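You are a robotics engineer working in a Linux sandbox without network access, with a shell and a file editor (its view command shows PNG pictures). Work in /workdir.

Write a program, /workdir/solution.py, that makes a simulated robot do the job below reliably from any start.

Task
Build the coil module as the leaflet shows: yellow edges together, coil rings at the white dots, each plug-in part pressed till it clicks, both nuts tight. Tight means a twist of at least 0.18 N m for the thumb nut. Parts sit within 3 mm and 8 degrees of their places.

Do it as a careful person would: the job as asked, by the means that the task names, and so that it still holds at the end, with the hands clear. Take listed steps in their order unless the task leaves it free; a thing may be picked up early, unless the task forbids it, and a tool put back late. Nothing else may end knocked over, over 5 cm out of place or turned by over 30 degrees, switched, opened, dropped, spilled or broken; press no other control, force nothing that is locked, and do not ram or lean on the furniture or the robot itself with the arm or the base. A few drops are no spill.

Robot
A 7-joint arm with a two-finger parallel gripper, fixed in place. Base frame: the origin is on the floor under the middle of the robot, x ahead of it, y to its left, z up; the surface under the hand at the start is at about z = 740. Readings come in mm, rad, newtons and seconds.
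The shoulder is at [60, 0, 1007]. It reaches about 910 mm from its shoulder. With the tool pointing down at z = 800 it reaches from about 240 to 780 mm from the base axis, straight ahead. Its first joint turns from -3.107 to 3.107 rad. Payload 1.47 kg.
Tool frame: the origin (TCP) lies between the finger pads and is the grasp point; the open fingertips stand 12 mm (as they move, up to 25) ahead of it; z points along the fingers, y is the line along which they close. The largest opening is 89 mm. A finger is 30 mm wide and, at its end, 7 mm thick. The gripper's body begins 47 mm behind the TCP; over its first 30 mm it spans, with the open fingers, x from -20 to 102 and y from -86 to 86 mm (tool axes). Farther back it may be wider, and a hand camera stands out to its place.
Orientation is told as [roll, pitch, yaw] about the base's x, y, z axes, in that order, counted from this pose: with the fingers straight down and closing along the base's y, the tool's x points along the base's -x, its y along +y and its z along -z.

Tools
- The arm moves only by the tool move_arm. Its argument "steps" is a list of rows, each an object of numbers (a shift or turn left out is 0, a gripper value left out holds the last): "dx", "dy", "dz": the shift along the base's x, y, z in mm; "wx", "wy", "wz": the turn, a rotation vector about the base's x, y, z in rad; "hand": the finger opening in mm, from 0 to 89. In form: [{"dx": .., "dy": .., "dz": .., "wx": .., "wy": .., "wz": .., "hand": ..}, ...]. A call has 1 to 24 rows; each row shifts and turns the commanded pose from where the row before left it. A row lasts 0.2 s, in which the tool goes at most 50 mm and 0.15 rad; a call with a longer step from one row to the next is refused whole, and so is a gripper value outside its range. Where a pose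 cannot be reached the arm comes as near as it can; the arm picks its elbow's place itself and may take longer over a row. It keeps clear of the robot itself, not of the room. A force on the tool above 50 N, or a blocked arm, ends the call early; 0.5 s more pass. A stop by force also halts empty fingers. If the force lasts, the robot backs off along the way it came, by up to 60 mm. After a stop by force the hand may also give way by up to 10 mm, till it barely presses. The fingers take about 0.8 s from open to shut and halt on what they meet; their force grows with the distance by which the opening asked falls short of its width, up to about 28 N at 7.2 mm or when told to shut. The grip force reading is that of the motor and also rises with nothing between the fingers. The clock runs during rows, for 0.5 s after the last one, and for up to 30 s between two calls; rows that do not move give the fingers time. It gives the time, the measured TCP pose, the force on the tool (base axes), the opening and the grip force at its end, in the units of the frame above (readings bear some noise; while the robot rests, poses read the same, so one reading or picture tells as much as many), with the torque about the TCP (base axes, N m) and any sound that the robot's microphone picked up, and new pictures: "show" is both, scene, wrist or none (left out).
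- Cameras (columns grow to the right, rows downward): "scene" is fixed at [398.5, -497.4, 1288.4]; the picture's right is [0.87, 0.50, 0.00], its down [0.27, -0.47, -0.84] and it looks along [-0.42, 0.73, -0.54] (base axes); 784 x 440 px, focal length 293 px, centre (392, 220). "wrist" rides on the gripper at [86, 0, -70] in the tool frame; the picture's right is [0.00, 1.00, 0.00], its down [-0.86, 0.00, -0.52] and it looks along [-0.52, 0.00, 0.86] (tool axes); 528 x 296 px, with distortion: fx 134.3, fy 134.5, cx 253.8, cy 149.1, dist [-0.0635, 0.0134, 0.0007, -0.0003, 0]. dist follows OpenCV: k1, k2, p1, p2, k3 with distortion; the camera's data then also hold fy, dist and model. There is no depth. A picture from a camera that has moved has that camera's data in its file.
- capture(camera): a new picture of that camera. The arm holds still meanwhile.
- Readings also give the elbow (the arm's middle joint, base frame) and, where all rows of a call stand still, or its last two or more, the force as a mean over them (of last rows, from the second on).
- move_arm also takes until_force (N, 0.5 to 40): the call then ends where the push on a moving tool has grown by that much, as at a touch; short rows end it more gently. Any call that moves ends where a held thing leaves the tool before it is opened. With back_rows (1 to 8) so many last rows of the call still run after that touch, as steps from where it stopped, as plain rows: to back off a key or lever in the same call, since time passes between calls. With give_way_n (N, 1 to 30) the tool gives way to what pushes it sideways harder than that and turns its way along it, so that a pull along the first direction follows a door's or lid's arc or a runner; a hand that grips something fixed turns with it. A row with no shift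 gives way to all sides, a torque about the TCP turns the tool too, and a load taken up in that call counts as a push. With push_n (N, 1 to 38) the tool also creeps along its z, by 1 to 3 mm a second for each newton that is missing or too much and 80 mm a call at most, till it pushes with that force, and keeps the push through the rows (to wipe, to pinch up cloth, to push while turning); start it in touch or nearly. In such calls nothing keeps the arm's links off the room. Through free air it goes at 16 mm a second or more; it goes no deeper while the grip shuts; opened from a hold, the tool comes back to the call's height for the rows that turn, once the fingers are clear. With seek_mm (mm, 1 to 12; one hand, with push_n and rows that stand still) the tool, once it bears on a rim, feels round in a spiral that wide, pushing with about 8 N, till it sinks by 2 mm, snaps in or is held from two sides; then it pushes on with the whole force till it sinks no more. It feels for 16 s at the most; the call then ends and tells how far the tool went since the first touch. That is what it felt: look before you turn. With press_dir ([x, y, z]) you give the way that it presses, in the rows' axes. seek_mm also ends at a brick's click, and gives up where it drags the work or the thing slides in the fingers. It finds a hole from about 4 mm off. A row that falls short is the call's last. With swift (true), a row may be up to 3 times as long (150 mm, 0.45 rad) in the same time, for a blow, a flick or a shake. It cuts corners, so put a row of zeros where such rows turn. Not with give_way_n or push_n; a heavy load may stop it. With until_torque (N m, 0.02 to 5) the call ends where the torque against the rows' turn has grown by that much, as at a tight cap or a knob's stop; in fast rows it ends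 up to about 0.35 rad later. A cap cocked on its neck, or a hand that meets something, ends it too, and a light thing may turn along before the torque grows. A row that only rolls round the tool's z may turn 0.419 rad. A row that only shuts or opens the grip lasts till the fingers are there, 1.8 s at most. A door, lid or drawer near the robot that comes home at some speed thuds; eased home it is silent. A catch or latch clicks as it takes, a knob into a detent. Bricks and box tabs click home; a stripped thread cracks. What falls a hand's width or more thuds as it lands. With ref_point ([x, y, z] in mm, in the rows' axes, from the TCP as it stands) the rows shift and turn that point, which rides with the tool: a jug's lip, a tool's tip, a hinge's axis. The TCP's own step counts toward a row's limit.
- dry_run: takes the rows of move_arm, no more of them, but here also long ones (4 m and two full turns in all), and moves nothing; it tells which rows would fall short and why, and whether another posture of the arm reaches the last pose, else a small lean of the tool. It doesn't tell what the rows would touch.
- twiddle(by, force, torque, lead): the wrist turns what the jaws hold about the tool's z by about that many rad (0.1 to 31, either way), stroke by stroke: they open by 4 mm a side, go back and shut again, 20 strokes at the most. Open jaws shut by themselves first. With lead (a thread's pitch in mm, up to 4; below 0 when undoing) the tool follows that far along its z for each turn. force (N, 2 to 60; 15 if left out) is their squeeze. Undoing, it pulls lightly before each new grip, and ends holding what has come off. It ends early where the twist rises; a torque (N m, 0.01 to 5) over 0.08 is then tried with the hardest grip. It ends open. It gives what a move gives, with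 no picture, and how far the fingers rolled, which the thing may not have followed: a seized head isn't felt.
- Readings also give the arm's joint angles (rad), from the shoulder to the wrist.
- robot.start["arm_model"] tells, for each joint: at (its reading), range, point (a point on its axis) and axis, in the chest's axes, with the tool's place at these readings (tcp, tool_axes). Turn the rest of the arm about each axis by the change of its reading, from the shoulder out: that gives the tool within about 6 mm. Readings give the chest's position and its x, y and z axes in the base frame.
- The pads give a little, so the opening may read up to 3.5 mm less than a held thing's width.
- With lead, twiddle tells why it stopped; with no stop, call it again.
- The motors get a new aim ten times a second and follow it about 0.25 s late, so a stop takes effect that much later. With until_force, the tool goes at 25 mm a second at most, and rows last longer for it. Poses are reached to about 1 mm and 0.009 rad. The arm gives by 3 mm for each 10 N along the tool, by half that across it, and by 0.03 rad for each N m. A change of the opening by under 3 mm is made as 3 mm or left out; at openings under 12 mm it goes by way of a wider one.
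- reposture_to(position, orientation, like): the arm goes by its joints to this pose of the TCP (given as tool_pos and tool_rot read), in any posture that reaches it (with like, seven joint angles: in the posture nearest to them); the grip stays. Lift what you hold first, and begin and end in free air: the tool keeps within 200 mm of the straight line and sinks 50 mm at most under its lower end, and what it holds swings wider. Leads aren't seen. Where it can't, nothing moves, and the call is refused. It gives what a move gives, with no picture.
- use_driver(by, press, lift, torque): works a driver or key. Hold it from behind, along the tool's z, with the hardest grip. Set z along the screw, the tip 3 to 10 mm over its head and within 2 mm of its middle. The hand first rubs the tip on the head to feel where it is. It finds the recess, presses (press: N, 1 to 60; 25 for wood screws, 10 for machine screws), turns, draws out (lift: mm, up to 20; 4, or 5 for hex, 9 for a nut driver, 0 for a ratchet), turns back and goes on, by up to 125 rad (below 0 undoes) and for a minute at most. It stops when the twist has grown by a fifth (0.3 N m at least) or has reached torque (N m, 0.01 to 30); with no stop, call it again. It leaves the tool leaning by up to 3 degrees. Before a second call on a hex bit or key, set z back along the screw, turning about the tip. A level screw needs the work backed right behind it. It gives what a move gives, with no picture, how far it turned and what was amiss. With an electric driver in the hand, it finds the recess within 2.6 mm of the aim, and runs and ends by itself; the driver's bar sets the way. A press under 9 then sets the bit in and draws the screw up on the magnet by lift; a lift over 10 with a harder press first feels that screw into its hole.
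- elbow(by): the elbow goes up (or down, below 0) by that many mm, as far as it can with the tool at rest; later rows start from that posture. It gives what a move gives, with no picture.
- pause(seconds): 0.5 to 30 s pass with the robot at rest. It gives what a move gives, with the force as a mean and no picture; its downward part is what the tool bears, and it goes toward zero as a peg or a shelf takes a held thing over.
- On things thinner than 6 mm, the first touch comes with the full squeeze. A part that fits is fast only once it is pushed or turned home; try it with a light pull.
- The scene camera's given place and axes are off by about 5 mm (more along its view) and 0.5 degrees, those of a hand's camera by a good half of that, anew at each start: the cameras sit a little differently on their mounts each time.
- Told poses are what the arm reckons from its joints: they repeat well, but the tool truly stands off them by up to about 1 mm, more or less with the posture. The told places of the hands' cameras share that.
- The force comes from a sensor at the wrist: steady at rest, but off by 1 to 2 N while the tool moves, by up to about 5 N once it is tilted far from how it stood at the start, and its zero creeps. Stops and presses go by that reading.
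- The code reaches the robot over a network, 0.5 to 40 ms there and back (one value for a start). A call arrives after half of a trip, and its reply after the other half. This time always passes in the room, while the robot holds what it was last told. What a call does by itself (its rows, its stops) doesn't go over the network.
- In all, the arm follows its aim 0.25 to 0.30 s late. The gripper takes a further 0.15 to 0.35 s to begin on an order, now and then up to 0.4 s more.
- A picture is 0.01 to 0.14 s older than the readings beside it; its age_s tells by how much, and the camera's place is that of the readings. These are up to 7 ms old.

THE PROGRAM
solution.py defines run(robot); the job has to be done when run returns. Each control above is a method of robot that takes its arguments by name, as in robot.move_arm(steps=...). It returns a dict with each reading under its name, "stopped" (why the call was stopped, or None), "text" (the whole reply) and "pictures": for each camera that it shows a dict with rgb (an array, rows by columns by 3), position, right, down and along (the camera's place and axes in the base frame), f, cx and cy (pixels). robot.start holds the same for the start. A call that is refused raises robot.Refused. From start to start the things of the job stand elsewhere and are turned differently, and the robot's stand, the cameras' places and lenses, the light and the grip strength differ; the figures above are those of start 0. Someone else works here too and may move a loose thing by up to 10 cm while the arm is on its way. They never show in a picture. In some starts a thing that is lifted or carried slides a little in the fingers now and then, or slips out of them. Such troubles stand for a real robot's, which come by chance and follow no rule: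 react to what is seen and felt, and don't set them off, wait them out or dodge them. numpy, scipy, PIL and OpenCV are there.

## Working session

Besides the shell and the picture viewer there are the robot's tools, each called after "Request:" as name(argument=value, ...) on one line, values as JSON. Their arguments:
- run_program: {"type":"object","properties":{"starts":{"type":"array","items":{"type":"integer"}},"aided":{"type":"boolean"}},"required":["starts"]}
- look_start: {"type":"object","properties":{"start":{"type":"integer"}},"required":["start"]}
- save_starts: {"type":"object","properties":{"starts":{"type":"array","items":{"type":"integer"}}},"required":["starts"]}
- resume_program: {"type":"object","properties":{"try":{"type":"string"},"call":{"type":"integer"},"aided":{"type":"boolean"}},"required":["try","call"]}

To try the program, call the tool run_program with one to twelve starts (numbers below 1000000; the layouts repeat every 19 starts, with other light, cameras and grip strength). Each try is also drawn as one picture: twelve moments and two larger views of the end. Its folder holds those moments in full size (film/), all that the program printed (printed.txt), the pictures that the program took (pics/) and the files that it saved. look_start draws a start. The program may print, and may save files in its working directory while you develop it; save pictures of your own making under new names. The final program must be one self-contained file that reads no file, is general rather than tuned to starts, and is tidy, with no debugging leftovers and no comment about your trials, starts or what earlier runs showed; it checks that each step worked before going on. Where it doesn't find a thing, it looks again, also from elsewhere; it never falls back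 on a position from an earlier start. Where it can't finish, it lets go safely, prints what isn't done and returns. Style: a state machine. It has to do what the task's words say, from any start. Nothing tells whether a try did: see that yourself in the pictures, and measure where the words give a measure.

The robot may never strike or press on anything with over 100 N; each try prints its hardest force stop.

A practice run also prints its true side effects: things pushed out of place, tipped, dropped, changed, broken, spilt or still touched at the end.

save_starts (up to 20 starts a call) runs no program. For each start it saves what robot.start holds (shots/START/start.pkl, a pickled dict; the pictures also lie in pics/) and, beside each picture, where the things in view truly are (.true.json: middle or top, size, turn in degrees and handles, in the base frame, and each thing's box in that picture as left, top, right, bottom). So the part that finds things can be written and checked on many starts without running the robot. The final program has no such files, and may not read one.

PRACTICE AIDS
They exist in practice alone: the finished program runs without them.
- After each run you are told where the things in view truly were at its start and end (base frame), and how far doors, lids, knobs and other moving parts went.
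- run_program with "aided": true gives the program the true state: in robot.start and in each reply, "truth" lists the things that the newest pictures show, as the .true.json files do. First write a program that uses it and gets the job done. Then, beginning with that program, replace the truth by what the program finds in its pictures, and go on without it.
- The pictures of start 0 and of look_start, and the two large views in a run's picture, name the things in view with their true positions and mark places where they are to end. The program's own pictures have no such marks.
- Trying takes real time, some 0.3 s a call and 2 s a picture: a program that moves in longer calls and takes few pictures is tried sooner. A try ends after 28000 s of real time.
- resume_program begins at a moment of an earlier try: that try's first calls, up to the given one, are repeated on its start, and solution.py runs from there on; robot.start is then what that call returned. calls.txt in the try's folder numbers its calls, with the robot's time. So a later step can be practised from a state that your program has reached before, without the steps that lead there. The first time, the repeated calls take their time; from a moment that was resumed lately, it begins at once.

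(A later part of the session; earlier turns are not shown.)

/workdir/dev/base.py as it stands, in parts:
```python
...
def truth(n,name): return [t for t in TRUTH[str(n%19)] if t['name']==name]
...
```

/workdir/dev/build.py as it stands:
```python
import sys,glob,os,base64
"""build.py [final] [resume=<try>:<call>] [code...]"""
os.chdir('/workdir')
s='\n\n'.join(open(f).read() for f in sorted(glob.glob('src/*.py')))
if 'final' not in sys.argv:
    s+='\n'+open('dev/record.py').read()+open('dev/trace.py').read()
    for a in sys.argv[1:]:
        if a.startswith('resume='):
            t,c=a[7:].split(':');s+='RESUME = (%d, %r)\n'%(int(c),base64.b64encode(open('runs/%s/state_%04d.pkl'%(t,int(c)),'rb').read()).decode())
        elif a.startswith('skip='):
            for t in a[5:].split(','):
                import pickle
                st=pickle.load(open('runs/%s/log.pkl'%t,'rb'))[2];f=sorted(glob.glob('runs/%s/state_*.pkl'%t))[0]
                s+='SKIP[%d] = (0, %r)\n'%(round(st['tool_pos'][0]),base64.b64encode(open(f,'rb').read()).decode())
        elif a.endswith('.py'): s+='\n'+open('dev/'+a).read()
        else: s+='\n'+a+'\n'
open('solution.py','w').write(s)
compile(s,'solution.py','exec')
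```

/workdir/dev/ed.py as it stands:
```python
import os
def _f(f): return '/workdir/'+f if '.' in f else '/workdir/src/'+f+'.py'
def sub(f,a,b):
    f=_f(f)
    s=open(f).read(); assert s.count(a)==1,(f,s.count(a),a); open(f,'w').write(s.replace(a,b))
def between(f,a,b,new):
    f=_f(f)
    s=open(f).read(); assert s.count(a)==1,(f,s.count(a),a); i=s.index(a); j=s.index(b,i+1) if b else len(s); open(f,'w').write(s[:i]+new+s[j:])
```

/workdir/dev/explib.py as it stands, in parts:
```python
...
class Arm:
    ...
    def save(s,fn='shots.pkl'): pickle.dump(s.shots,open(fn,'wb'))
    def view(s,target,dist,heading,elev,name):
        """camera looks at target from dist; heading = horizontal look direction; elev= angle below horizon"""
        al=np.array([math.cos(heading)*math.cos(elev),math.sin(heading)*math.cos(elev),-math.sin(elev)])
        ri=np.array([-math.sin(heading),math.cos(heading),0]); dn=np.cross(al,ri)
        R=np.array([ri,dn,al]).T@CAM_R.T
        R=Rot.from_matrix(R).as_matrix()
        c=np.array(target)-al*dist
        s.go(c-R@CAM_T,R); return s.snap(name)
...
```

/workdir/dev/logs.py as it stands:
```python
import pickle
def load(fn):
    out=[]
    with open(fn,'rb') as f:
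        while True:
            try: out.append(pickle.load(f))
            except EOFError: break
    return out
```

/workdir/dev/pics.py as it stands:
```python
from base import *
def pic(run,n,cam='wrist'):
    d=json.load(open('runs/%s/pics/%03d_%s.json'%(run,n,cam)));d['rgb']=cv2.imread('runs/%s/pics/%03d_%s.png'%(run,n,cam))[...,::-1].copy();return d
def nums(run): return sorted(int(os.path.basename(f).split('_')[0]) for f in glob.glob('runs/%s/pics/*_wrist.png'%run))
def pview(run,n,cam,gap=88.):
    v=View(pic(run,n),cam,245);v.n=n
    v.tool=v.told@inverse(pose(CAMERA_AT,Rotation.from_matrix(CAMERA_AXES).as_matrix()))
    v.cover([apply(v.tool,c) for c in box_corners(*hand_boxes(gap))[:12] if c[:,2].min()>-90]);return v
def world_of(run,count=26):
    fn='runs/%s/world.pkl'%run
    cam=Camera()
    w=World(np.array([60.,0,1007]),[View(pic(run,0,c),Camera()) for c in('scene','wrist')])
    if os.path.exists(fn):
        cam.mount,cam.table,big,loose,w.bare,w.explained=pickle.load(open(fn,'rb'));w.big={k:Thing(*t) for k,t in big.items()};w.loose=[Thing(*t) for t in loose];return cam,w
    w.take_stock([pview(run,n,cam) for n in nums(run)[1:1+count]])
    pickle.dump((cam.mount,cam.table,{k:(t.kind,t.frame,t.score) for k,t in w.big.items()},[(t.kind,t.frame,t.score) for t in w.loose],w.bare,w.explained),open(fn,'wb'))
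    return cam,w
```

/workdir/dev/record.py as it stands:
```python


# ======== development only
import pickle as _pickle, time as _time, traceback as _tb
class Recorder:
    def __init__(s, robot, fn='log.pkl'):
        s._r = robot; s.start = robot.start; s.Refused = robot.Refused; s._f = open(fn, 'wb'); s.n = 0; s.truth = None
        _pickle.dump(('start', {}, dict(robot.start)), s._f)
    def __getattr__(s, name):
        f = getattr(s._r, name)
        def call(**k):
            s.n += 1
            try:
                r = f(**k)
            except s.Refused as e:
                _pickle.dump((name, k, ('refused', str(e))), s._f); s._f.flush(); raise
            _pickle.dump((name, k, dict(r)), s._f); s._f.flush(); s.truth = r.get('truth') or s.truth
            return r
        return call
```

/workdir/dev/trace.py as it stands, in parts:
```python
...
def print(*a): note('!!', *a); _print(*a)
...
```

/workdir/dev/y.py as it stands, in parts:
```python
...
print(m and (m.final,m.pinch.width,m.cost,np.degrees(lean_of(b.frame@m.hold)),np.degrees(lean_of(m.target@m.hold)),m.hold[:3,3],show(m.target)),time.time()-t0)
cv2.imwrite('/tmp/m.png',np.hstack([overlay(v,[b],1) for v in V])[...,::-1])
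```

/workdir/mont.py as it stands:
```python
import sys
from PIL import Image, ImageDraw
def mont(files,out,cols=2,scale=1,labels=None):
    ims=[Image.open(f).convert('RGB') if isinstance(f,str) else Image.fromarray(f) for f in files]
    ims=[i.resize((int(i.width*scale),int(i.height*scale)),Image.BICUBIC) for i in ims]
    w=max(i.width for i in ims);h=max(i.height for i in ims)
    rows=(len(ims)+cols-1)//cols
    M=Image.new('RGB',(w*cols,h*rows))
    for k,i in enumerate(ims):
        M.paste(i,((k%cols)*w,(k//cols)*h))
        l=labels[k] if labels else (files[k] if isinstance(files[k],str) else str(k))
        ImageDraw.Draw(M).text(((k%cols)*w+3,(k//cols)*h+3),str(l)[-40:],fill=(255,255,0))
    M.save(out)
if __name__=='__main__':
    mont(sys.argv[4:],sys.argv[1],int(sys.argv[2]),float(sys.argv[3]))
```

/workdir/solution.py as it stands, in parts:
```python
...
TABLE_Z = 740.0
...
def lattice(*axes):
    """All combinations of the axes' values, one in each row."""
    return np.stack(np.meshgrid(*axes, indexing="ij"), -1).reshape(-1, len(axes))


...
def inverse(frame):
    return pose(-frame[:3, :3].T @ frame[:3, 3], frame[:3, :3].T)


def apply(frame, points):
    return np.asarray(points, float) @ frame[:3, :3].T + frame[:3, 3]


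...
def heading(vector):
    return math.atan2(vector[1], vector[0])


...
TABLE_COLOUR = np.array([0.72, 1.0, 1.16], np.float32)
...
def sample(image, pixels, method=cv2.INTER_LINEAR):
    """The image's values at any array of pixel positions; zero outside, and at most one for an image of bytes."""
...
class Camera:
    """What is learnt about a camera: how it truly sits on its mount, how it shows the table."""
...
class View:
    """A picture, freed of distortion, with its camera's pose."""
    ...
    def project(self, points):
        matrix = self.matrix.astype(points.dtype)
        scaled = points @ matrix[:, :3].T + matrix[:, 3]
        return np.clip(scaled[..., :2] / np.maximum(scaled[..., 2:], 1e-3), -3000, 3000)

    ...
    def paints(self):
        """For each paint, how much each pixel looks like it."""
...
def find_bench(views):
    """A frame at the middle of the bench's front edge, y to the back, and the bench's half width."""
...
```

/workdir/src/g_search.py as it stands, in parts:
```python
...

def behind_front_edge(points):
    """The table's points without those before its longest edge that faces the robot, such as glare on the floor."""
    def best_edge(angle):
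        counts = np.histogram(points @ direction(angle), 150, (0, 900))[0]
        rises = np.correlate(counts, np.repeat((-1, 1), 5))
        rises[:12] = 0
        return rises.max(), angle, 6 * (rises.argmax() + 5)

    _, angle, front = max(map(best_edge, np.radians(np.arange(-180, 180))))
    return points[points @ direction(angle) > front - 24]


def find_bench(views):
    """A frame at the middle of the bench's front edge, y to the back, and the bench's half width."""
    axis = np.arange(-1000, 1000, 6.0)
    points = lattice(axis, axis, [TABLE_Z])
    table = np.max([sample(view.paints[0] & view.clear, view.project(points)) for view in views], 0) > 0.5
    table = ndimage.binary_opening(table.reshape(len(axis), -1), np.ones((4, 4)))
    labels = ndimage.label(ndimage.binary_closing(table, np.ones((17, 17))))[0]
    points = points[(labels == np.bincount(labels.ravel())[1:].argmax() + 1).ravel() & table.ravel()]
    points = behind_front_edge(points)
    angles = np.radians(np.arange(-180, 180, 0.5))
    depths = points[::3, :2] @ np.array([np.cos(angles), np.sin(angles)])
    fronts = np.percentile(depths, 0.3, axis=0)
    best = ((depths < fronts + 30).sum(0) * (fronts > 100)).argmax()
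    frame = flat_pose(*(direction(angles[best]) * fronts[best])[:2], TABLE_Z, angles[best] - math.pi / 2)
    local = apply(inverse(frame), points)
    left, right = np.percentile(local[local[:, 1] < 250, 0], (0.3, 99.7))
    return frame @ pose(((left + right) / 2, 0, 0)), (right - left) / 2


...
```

```bash
cd /workdir/; export OMP_NUM_THREADS=1; cat > /tmp/t4.py <<'E'
import sys;sys.path.insert(0,'/workdir/dev')
from pics import *
import base
new=base.behind_front_edge
for n in [34]+list(range(70,90)):
    S=pickle.load(open('shots/%d/start.pkl'%n,'rb'))
    V=[View(p,Camera()) for p in S['pictures'].values()]
    base.behind_front_edge=lambda p:p;A,ha=find_bench(V)
    base.behind_front_edge=new;B,hw=find_bench(V)
    print(n,'%.1f'%np.linalg.norm(A[:3,3]-B[:3,3]),round(hw-ha),round(hw),'%.1f %.1f'%(np.degrees(heading(A[:3,0])),np.degrees(heading(B[:3,0]))),apply(inverse(B),np.array(truth(n,'module chassis')[0]['centre'])).round()[:2],[round(float((v.paints[0]>0).mean()),2) for v in V])
E
timeout 200 python /tmp/t4.py; grep -n "^class Camera" -A75 solution.py; grep -n "\.table" solution.py
```

```text
34 0.0 0 596 -45.0 -45.0 [  4. 269.] [0.07, 0.14]
70 0.0 0 591 -44.5 -44.5 [ 17. 299.] [0.12, 0.12]
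71 0.0 0 600 -45.0 -45.0 [-18. 267.] [0.12, 0.14]
72 0.0 0 596 -45.5 -45.5 [ -3. 270.] [0.16, 0.17]
73 0.0 0 596 -45.5 -45.5 [ 13. 304.] [0.08, 0.15]
74 0.0 0 596 -44.5 -44.5 [ -1. 297.] [0.09, 0.18]
75 624.2 238 784 90.0 -71.0 [-381.  199.] [0.48, 0.15]
76 0.0 0 598 -45.0 -45.0 [ -4. 279.] [0.11, 0.13]
77 0.0 0 598 -45.0 -45.0 [ -2. 261.] [0.13, 0.14]
78 0.0 0 588 -45.5 -45.5 [-14. 287.] [0.16, 0.18]
79 0.0 0 592 -45.0 -45.0 [ 18. 276.] [0.15, 0.17]
80 0.0 0 594 -90.5 -90.5 [-22. 304.] [0.14, 0.15]
81 0.0 0 596 -45.0 -45.0 [-19. 281.] [0.1, 0.13]
82 0.0 0 595 -44.0 -44.0 [ -3. 283.] [0.07, 0.17]
83 0.0 0 597 -45.0 -45.0 [-46. 295.] [0.05, 0.12]
84 0.0 0 592 -45.0 -45.0 [ -4. 262.] [0.14, 0.14]
85 0.0 0 591 -45.0 -45.0 [ 54. 267.] [0.21, 0.18]
86 0.0 0 599 -44.5 -44.5 [ 26. 284.] [0.05, 0.18]
87 0.0 0 596 -45.0 -45.0 [ -3. 286.] [0.15, 0.17]
88 0.0 0 596 -45.0 -45.0 [  2. 260.] [0.15, 0.17]
89 0.0 0 573 -45.0 -45.0 [-16. 301.] [0.17, 0.15]
359:class Camera:
360-    """What is learnt about a camera: how it truly sits on its mount, how it shows the table."""
361-
362-    def __init__(self):
363-        self.mount = np.eye(4)
364-        self.table = TABLE_COLOUR * 130
365-
366-    def meter(self, image):
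367-        red, green, blue = np.moveaxis(image, 2, 0)
368-        table = (blue > 1.38 * red) & (blue < 2.0 * red) & (green > 1.2 * red) & (blue > 1.07 * green) & (green > 50)
369-        if table.sum() > 1500:
370-            self.table = np.median(image[table & (blue >= np.percentile(blue[table], 35))], 0)
371-        return self.table
372-
373-
374-class View:
375-    """A picture, freed of distortion, with its camera's pose."""
376-
377-    def __init__(self, picture, camera, last_row=np.inf):
378-        raw = np.asarray(picture["rgb"], np.float32)
379-        lens = np.array([[picture["f"], 0, picture["cx"]], [0, picture.get("fy", picture["f"]), picture["cy"]], Z])
380-        self.lens = lens + np.outer((20, 12, 0), Z)
381-        bend = np.array(picture.get("dist", np.zeros(5)), float)
382-        size = raw.shape[1] + 40, raw.shape[0] + 24
383-        source = cv2.initUndistortRectifyMap(lens, bend, None, self.lens, size, cv2.CV_32FC2)[0]
384-        self.image = np.maximum(cv2.remap(raw, source, None, cv2.INTER_CUBIC), 0)
385-        self.within = ((source > 1) & (source < np.array(raw.shape[1::-1]) - 2)).all(2) * np.uint8(255)
386-        self.within[[0, -1]] = self.within[:, [0, -1]] = 0
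387-        self.clear = self.within * (source[..., 1] < last_row)
388-        axes = np.array([picture["right"], picture["down"], picture["along"]]).T
389-        self.told = pose(picture["position"], Rotation.from_matrix(axes).as_matrix())
390-        self.camera, self.table = camera, camera.meter(raw)
391-        self._layers = {}
392-
393-    @property
394-    def frame(self):
395-        return self.told @ self.camera.mount
396-
397-    @property
398-    def eye(self):
399-        return self.frame[:3, 3]
400-
401-    @property
402-    def matrix(self):
403-        return self.lens @ inverse(self.frame)[:3]
404-
405-    def project(self, points):
406-        matrix = self.matrix.astype(points.dtype)
407-        scaled = points @ matrix[:, :3].T + matrix[:, 3]
408-        return np.clip(scaled[..., :2] / np.maximum(scaled[..., 2:], 1e-3), -3000, 3000)
409-
410-    def cover(self, pieces):
411-        """Marks what convex pieces (base frame) hide as not to be used."""
412-        for corners in pieces:
413-            hull = cv2.convexHull(np.round(self.project(corners)).astype(np.int32))
414-            cv2.fillConvexPoly(self.clear, hull, 0)
415-            cv2.polylines(self.clear, [hull], True, 0, 2)
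416-
417-    @functools.cached_property
418-    def paints(self):
419-        """For each paint, how much each pixel looks like it."""
420-        colour = cv2.GaussianBlur(self.image, (0, 0), 0.5) * (TABLE_COLOUR / self.table) + 0.04
421-        red, green, blue = np.moveaxis(colour / colour.sum(2, keepdims=True), 2, 0)
422-        warm, leafy = red - blue + 0.03, 2 * green - red - blue - 0.03
423-        light, strength = np.log(colour.max(2)), np.hypot(warm, leafy)
424-        hue = np.degrees(np.arctan2(leafy, warm))
425-        dull = ramp(strength, 0.11, 0.06)
426-        paints = {name: ramp(np.abs((hue - middle + 180) % 360 - 180), width, width / 2)
427-                  * ramp(strength, least, least + 0.1) * ramp(light, -1.8, -1.2)
428-                  for name, (middle, width, least) in HUES.items()}
429-        paints["table"] = ramp(np.hypot(warm + 0.13, 1.4 * (leafy - 0.01)), 0.075, 0.04) * ramp(light, -0.9, -0.5)
430-        paints["grey"] = dull * ramp(light, -1.1, -0.6)
431-        paints["dark"] = ramp(strength, 0.2, 0.1) * ramp(light, -0.25, -0.7)
432-        paints["black"] = ramp(strength, 0.3, 0.15) * ramp(light, -0.8, -1.5)
433-        paints["white"] = ramp(strength, 0.2, 0.12) * ramp(warm, -0.025, 0.015) * ramp(light, -0.7, -0.3)
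434-        return (np.array([paints[name] for name in PAINTS]) * 255.9).astype(np.uint8)
364:        self.table = TABLE_COLOUR * 130
370:            self.table = np.median(image[table & (blue >= np.percentile(blue[table], 35))], 0)
371:        return self.table
390:        self.camera, self.table = camera, camera.meter(raw)
420:        colour = cv2.GaussianBlur(self.image, (0, 0), 0.5) * (TABLE_COLOUR / self.table) + 0.04
1698:            return self.table_places(thing, relief, np.eye(3))
1759:        lying = self.table_places(thing, relief, turn(math.pi / 2 * X))
1766:        yield lying + self.table_places(thing, relief, turn(-math.pi / 2 * X))
```

```bash
cd /workdir/; export OMP_NUM_THREADS=1; cat > /tmp/t5.py <<'E'
import sys;sys.path.insert(0,'/workdir/dev')
from pics import *
rows=[]
for P in (list(pickle.load(open('shots/75/start.pkl','rb'))['pictures'].values()),[pic('036_start67',0,c) for c in('scene','wrist')]):
    V=[View(p,Camera()) for p in P];print([v.table for v in V],TABLE_COLOUR)
    axis=np.arange(-1000,1000,6.);Q=lattice(axis,axis,[TABLE_Z])
    m=[(sample(v.paints[0]&v.clear,v.project(Q))>.5).reshape(len(axis),-1) for v in V]
    ims=[cv2.resize(np.asarray(p['rgb']),(594,334)) for p in P]+[np.dstack([m[0],m[1],m[0]&False]).astype(np.uint8)*255]
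    rows.append(np.hstack(ims))
    for v in V:
        try: B,hw=find_bench([v]);print(round(hw),np.degrees(heading(B[:3,0])),B[:2,3])
        except Exception as e: print(repr(e))
cv2.imwrite('/tmp/m.png',np.vstack(rows)[...,::-1])
E
timeout 100 python /tmp/t5.py; grep -n "^def sample" -A12 solution.py
```

```text
[array([ 73., 103., 117.], dtype=float32), array([116., 157., 185.], dtype=float32)] [0.72 1.   1.16]
799 47.99999999999999 [-300.83  -80.08]
437 -45.0 [323. 167.]
[array([ 68.,  91., 103.], dtype=float32), array([ 93.6, 130. , 150.8], dtype=float32)] [0.72 1.   1.16]
605 -45.0 [165.5 312.5]
ValueError('attempt to get argmax of an empty sequence')
350:def sample(image, pixels, method=cv2.INTER_LINEAR):
351-    """The image's values at any array of pixel positions; zero outside, and at most one for an image of bytes."""
352-    flat = pixels.reshape(-1, 2).astype(np.float32)
353-    padded = np.zeros((len(flat) // 4096 + 1, 4096 if len(flat) >= 4096 else len(flat) + 1, 2), np.float32)
354-    padded.reshape(-1, 2)[:len(flat)] = flat
355-    values = cv2.remap(image, padded, None, method) / np.float32(255 if image.dtype == np.uint8 else 1)
356-    return values.reshape((-1,) + image.shape[2:])[:len(flat)].reshape(pixels.shape[:-1] + image.shape[2:])
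357-
358-
359-class Camera:
360-    """What is learnt about a camera: how it truly sits on its mount, how it shows the table."""
361-
362-    def __init__(self):
```

View /tmp/m.png

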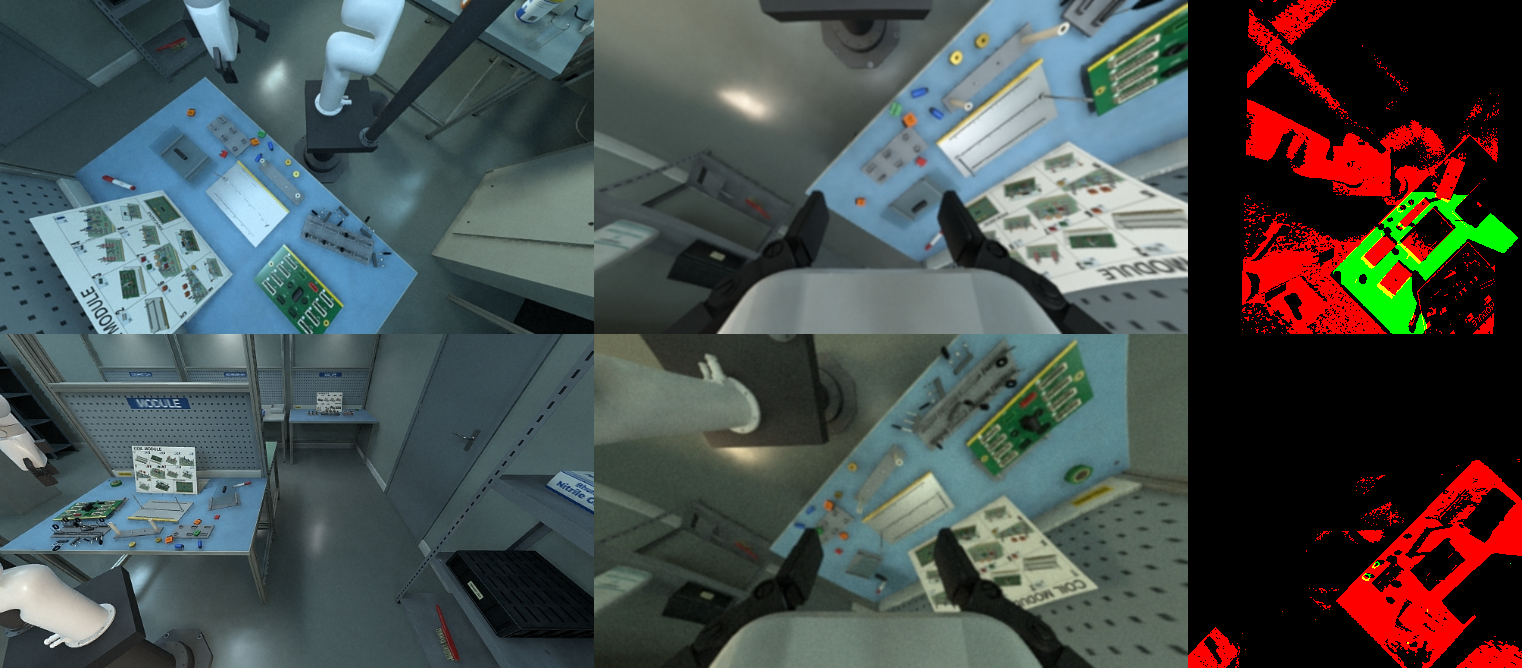

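```bash
cd /workdir/; export OMP_NUM_THREADS=1; cat > dev/e.py <<'E'
from ed import *
sub('g_search','''sample(view.paints[0] & view.clear, view.project(points)) for view in views], 0) > 0.5
    table = ndimage.binary_opening(table.reshape(len(axis)''','''sample(bluer_part(view), view.project(points)) for view in views], 0) > 0.5
    table = ndimage.binary_opening(table.reshape(len(axis)''')
sub('g_search','''def behind_front_edge(points):
''','''def bluer_part(view):
    """Where a picture of the room is bluer than most of it, as the table is whatever the camera's colour cast."""
    red, _, blue = np.moveaxis(cv2.GaussianBlur(view.image, (0, 0), 1) + 15, 2, 0)
    blueness = np.log(blue / red)
    usual, most = np.percentile(blueness[view.clear > 0], (50, 98))
    return view.clear * (blueness > usual + 0.6 * (most - usual))


def behind_front_edge(points):
''')
E
cd dev && python e.py; cd ..
cat > /tmp/t6.py <<'E'
import sys;sys.path.insert(0,'/workdir/dev')
from pics import *
import base
new=base.bluer_part
sets={}
for d in sorted(glob.glob('runs/0*_start*'))[::-1]:
    try: n=int(d.split('start')[1])
    except: continue
    if n not in sets and os.path.exists(d+'/pics/000_scene.json'): sets[n]=[pic(d[5:],0,c) for c in('scene','wrist')]
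for n in range(70,90): sets[n]=list(pickle.load(open('shots/%d/start.pkl'%n,'rb'))['pictures'].values())
ims=[];out=[]
for n,P in sorted(sets.items()):
    V=[View(p,Camera()) for p in P]
    base.bluer_part=lambda v:v.paints[0]&v.clear;A,ha=find_bench(V)
    base.bluer_part=new;B,hw=find_bench(V)
    d=apply(inverse(A),B[:3,3])
    out.append('%d: d(%d,%d) hw %d>%d a %.1f>%.1f'%(n,d[0],d[1],ha,hw,np.degrees(heading(A[:3,0])),np.degrees(heading(B[:3,0]))))
    axis=np.arange(-1000,1000,10.);Q=lattice(axis,axis,[TABLE_Z])
    m=[(sample(new(v),v.project(Q))>.5).reshape(len(axis),-1) for v in V]
    L=apply(inverse(B),Q).reshape(len(axis),-1,3)
    im=np.ascontiguousarray((np.dstack([m[0],m[1],(np.abs(L[...,1])<8)&(np.abs(L[...,0])<hw)]).astype(np.uint8)*255)[50:,30:])
    cv2.putText(im,str(n),(5,15),0,.5,(255,255,255),1);ims.append(im)
for i in range(0,len(out),3): print('   |   '.join(out[i:i+3]))
while len(ims)%9: ims.append(ims[0]*0)
cv2.imwrite('/tmp/m.png',np.vstack([np.hstack(ims[i:i+9]) for i in range(0,len(ims),9)])[...,::-1])
E
timeout 200 python /tmp/t6.py
```

```text
0: d(0,0) hw 605>606 a -45.0>-45.0   |   1: d(-2,0) hw 598>596 a -45.0>-45.0   |   2: d(-2,0) hw 602>604 a -45.0>-45.0
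3: d(-3,1) hw 591>589 a -45.0>-45.5   |   4: d(0,0) hw 612>612 a -90.0>-90.0   |   5: d(0,0) hw 593>594 a -45.5>-45.5
6: d(-6,4) hw 598>600 a -45.0>-45.0   |   7: d(-5,3) hw 615>619 a -45.0>-45.5   |   8: d(-1,0) hw 588>585 a -46.0>-45.5
9: d(0,-4) hw 605>606 a -45.0>-45.0   |   10: d(0,0) hw 593>593 a -45.0>-45.0   |   11: d(-2,0) hw 593>591 a -45.0>-45.0
12: d(1,0) hw 589>591 a -45.0>-45.0   |   13: d(-1,3) hw 589>590 a -45.0>-45.5   |   14: d(-1,2) hw 551>549 a -45.0>-45.0
15: d(0,0) hw 583>583 a -45.0>-45.0   |   16: d(-2,4) hw 600>594 a -45.0>-45.0   |   17: d(2,0) hw 596>593 a -45.0>-45.0
18: d(0,0) hw 593>593 a -45.0>-45.0   |   19: d(1,0) hw 596>594 a -45.0>-45.0   |   20: d(-2,0) hw 593>596 a -45.0>-45.0
21: d(0,0) hw 587>587 a -45.0>-45.0   |   22: d(0,0) hw 608>608 a -45.0>-45.0   |   23: d(-1,0) hw 609>607 a -90.5>-90.5
24: d(0,0) hw 604>604 a -45.0>-45.0   |   25: d(-2,4) hw 591>589 a -45.0>-45.0   |   26: d(0,0) hw 593>593 a -44.5>-44.5
27: d(1,1) hw 598>598 a -45.5>-45.0   |   28: d(-2,0) hw 604>602 a -45.0>-45.0   |   29: d(0,-1) hw 604>606 a -45.5>-45.0
30: d(-2,1) hw 589>587 a -45.0>-45.5   |   31: d(0,0) hw 581>581 a -45.0>-45.0   |   32: d(0,0) hw 598>598 a -45.0>-45.0
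33: d(0,4) hw 529>529 a -45.0>-45.0   |   34: d(0,0) hw 596>596 a -45.0>-45.0   |   35: d(0,0) hw 596>596 a -45.0>-45.0
36: d(-1,3) hw 604>604 a -45.0>-45.5   |   37: d(-2,0) hw 600>602 a -45.0>-45.0   |   38: d(0,0) hw 598>598 a -45.0>-45.0
39: d(-1,0) hw 591>590 a -44.0>-44.0   |   41: d(-2,1) hw 596>595 a -45.0>-44.5   |   42: d(-3,0) hw 603>600 a -90.0>-90.0
43: d(0,0) hw 593>593 a -45.0>-45.0   |   44: d(0,0) hw 608>608 a -45.0>-45.0   |   47: d(-2,0) hw 604>606 a -45.0>-45.0
48: d(0,0) hw 552>551 a -46.0>-46.0   |   50: d(0,6) hw 591>592 a -45.0>-46.0   |   53: d(0,0) hw 581>581 a -45.0>-45.0
62: d(0,0) hw 593>592 a -46.0>-46.0   |   66: d(-2,0) hw 602>603 a -45.5>-45.5   |   67: d(5,2) hw 604>596 a -45.0>-44.5
70: d(0,1) hw 591>591 a -44.5>-45.0   |   71: d(0,0) hw 600>600 a -45.0>-45.0   |   72: d(2,1) hw 596>598 a -45.5>-45.0
73: d(0,-2) hw 596>598 a -45.5>-45.0   |   74: d(-2,3) hw 596>597 a -44.5>-45.0   |   75: d(-279,-24) hw 783>593 a -71.0>-45.0
76: d(-1,3) hw 598>597 a -45.0>-45.5   |   77: d(0,0) hw 598>598 a -45.0>-45.0   |   78: d(0,2) hw 587>587 a -45.5>-45.0
79: d(-2,0) hw 591>589 a -45.0>-45.0   |   80: d(0,0) hw 594>593 a -90.5>-90.5   |   81: d(0,0) hw 596>596 a -45.0>-45.0
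82: d(0,1) hw 594>594 a -44.0>-44.0   |   83: d(-3,0) hw 597>598 a -45.0>-45.0   |   84: d(0,0) hw 591>591 a -45.0>-45.0
85: d(-3,4) hw 591>587 a -45.0>-45.0   |   86: d(-1,0) hw 599>601 a -44.5>-44.5   |   87: d(0,0) hw 596>596 a -45.0>-45.0
88: d(-2,4) hw 596>593 a -45.0>-45.0   |   89: d(-2,3) hw 572>570 a -45.0>-45.0
```

View /tmp/m.png

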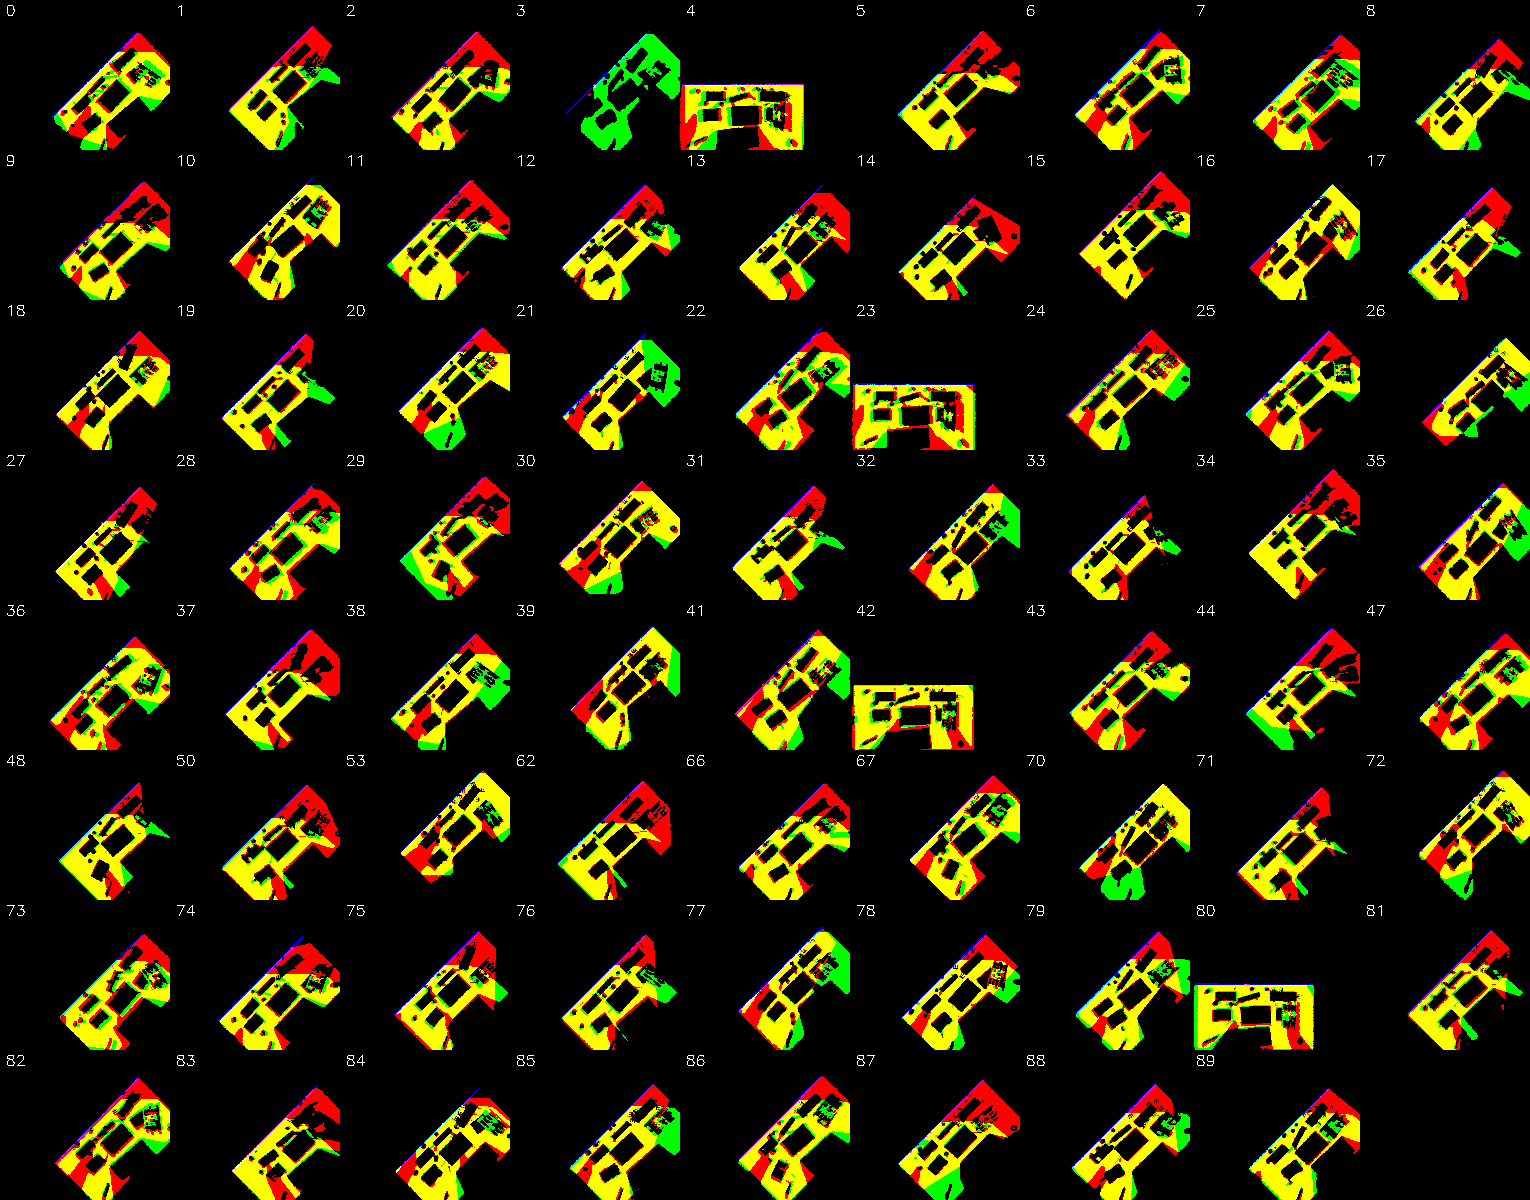

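```bash
cd /workdir/; export OMP_NUM_THREADS=1; python dev/build.py final; diff old/final_034.py solution.py; python -c "import solution"; cat > /tmp/t7.py <<'E'
import sys;sys.path.insert(0,'/workdir/dev')
from pics import *
sets={}
for d in sorted(glob.glob('runs/0*_start*'))[::-1]:
    try: n=int(d.split('start')[1])
    except: continue
    if n not in sets and os.path.exists(d+'/pics/000_scene.json'): sets[n]=[pic(d[5:],0,c) for c in('scene','wrist')]
for n in range(70,90):
    P=pickle.load(open('shots/%d/start.pkl'%n,'rb'))['pictures'];sets[n]=[P['scene'],P['wrist']]
for k,name in enumerate(('scene','wrist')):
  R=[]
  for n,P in sorted(sets.items()):
    v=View(P[k],Camera());m=bluer_part(v)>0
    t=np.median(v.image[m],0);u=np.median(v.image[v.clear>0],0)
    R.append((n,t[2]/t[0],t[2]/t[1],t[1]/t[0],v.table[2]/v.table[0],v.table[2]/v.table[1],u[2]/u[0],(v.paints[0][m]>128).mean()))
  R=np.array(R);print(name);print(np.percentile(R[:,1:],(0,5,50,95,100),axis=0));print(R[R[:,7]<0.85])
E
timeout 100 python /tmp/t7.py
```

```text
900a901,920
> def bluer_part(view):
>     """Where a picture of the room is bluer than most of it, as the table is whatever the camera's colour cast."""
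>     red, _, blue = np.moveaxis(cv2.GaussianBlur(view.image, (0, 0), 1) + 15, 2, 0)
>     blueness = np.log(blue / red)
>     usual, most = np.percentile(blueness[view.clear > 0], (50, 98))
>     return view.clear * (blueness > usual + 0.6 * (most - usual))
> 
> 
> def behind_front_edge(points):
>     """The table's points without those before its longest edge that faces the robot, such as glare on the floor."""
>     def best_edge(angle):
>         counts = np.histogram(points @ direction(angle), 150, (0, 900))[0]
>         rises = np.correlate(counts, np.repeat((-1, 1), 5))
>         rises[:12] = 0
>         return rises.max(), angle, 6 * (rises.argmax() + 5)
> 
>     _, angle, front = max(map(best_edge, np.radians(np.arange(-180, 180))))
>     return points[points @ direction(angle) > front - 24]
> 
> 
905c925
<     table = np.max([sample(view.paints[0] & view.clear, view.project(points)) for view in views], 0) > 0.5
---
>     table = np.max([sample(bluer_part(view), view.project(points)) for view in views], 0) > 0.5
908a929
>     points = behind_front_edge(points)
2257a2279,2281
>         if self.part.kind in ("board", "cover") and len(self.world.snags_at(self.part)) >= MOST_SNAGS:
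>             self.world.forget(self.part)
>             return self.survey
scene
[[1.37 1.08 1.25 1.4  1.09 0.91 0.  ]
 [1.45 1.12 1.31 1.46 1.11 0.97 0.85]
 [1.59 1.15 1.38 1.59 1.15 1.08 0.93]
 [1.76 1.21 1.47 1.71 1.19 1.2  0.98]
 [3.03 1.54 1.97 1.81 1.22 1.48 0.99]]
[[ 3.    3.03  1.54  1.97  1.5   1.11  1.05  0.  ]
 [67.    1.78  1.21  1.47  1.51  1.13  1.28  0.83]
 [75.    2.2   1.3   1.69  1.6   1.14  1.48  0.01]]
wrist
[[1.42 1.03 1.29 1.44 1.09 0.96 0.  ]
 [1.48 1.11 1.32 1.47 1.11 0.99 0.88]
 [1.6  1.16 1.38 1.6  1.16 1.09 0.93]
 [1.72 1.2  1.45 1.72 1.2  1.21 0.97]
 [1.93 1.35 1.58 1.89 1.35 1.29 0.98]]
[[67.    1.48  1.03  1.43  1.61  1.16  1.02  0.  ]]
```

Request:
run_program(starts=[67])

```text
start 67: the program ran to its end; ended at 2343 s after 1055 calls; force stops 0; side effects: none; picture: runs/038_start67/film.png
truly, at the start (base frame, mm): module chassis middle [398.0, 479.0, 796.0], turned -49.0 degrees; circuit board middle [99.0, 761.0, 776.0], turned -39.0 degrees; spacer sleeve middle [190.0, 426.0, 788.0], turned -37.0 degrees; spacer sleeve middle [334.0, 319.0, 788.0], turned -37.0 degrees; guard cover middle [748.0, 380.0, 771.0], turned 51.0 degrees; plug-in coil middle [-24.0, 638.0, 783.0], turned -45.0 degrees; plug-in coil middle [-37.0, 552.0, 747.0], turned -44.0 degrees; plug-in coil middle [42.0, 500.0, 747.0], turned 28.0 degrees; plug-in coil middle [102.0, 447.0, 750.0], turned -15.0 degrees; plug-in coil middle [10.0, 672.0, 783.0], turned -45.0 degrees; plug-in coil middle [54.0, 628.0, 783.0], turned -45.0 degrees; plug-in coil middle [79.0, 566.0, 783.0], turned 156.0 degrees; plug-in coil middle [142.0, 540.0, 783.0], turned -45.0 degrees; capacitor middle [383.0, 130.0, 749.0], turned 40.0 degrees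; capacitor middle [454.0, 69.0, 749.0], turned -108.0 degrees; relay middle [361.0, 206.0, 753.0], turned -26.0 degrees
truly, at the end (base frame, mm): module chassis middle [397.0, 476.0, 796.0], turned -50.0 degrees; circuit board middle [398.0, 475.0, 776.0], turned -50.0 degrees; spacer sleeve middle [476.0, 380.0, 799.0], turned 23.0 degrees; spacer sleeve middle [318.0, 572.0, 799.0], turned -25.0 degrees; guard cover middle [398.0, 476.0, 850.0], turned -50.0 degrees; plug-in coil middle [308.0, 505.0, 795.0], turned -50.0 degrees; plug-in coil middle [489.0, 447.0, 795.0], turned -50.0 degrees; plug-in coil middle [463.0, 425.0, 795.0], turned -51.0 degrees; plug-in coil middle [334.0, 527.0, 795.0], turned -51.0 degrees; plug-in coil middle [361.0, 548.0, 795.0], turned -50.0 degrees; plug-in coil middle [411.0, 382.0, 795.0], turned -51.0 degrees; plug-in coil middle [437.0, 404.0, 795.0], turned -51.0 degrees; capacitor middle [420.0, 451.0, 782.0], turned -52.0 degrees; relay middle [421.0, 528.0, 779.0], turned -50.0 degrees; relay middle [454.0, 488.0, 779.0], turned 130.0 degrees; blade fuse middle [344.0, 465.0, 776.0], turned -50.0 degrees
pick: the coil is not as it was seen
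pick: a pose is out of reach
The coil module is built.
```

```bash
cd /workdir; cmp solution.py runs/038_start67/solution.py && echo same; timeout 20 python - <<'E'
from PIL import Image,ImageDraw
import glob,os
W=Image.new("RGB",(1584,888))
for i,r in enumerate(("036_start41","036_start42","036_start66","038_start67")):
    fs=sorted(glob.glob(f"runs/{r}/pics/*_wrist.png"),key=lambda f:int(os.path.basename(f).split("_")[0]))
    m=Image.open(fs[-1]).convert("RGB").resize((792,444),Image.LANCZOS);ImageDraw.Draw(m).text((5,5),r,fill="yellow")
    W.paste(m,((i%2)*792,(i//2)*444))
W.save("/tmp/m.png")
E
```

```text
same
```

View /tmp/m.png

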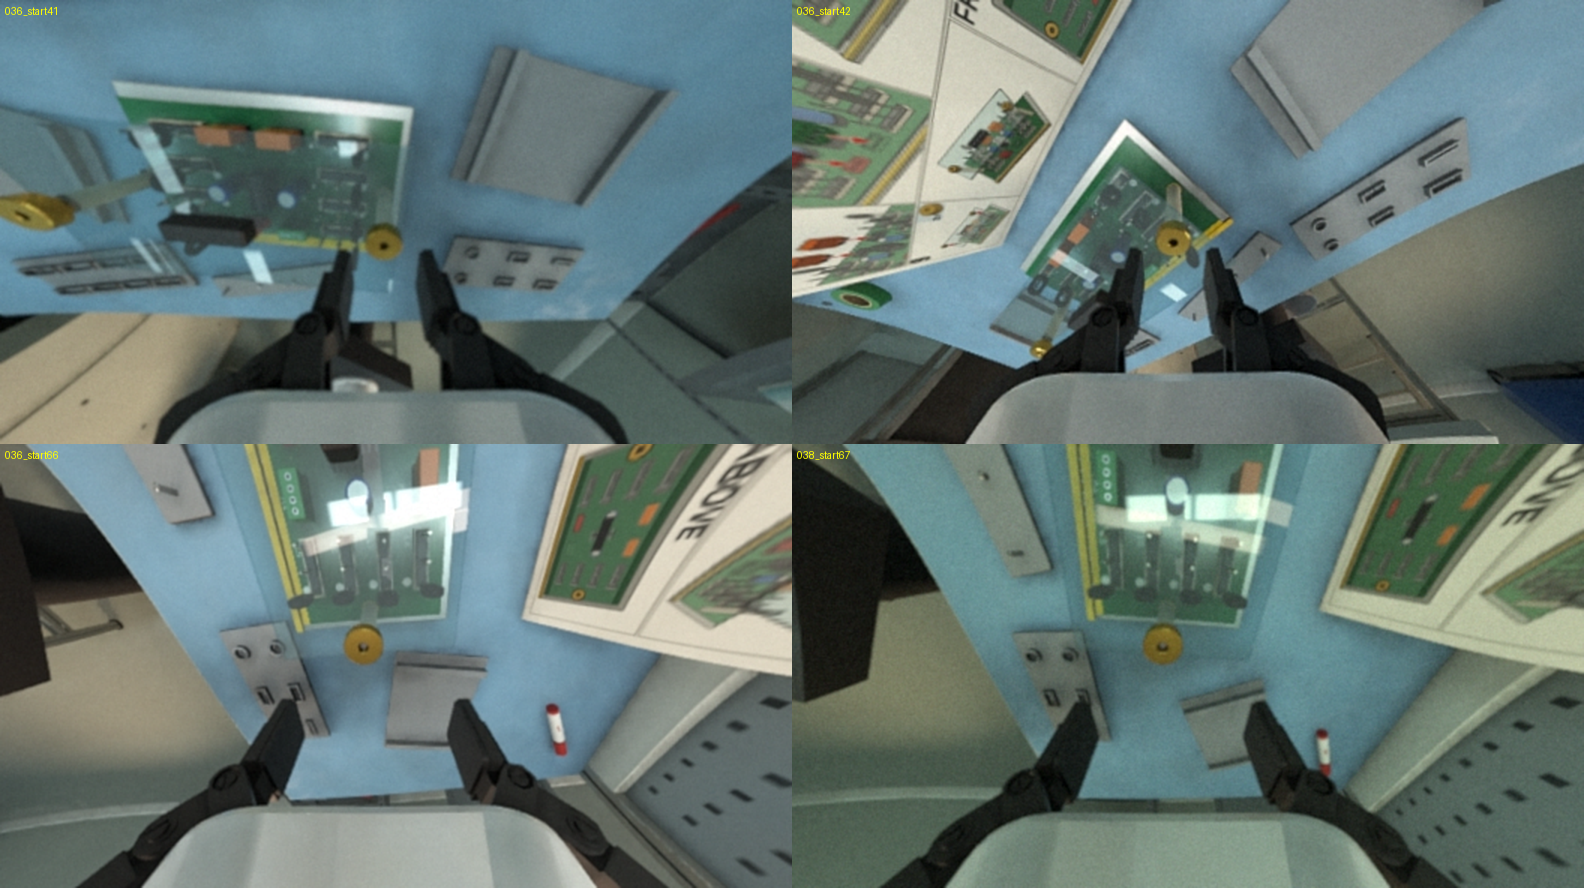

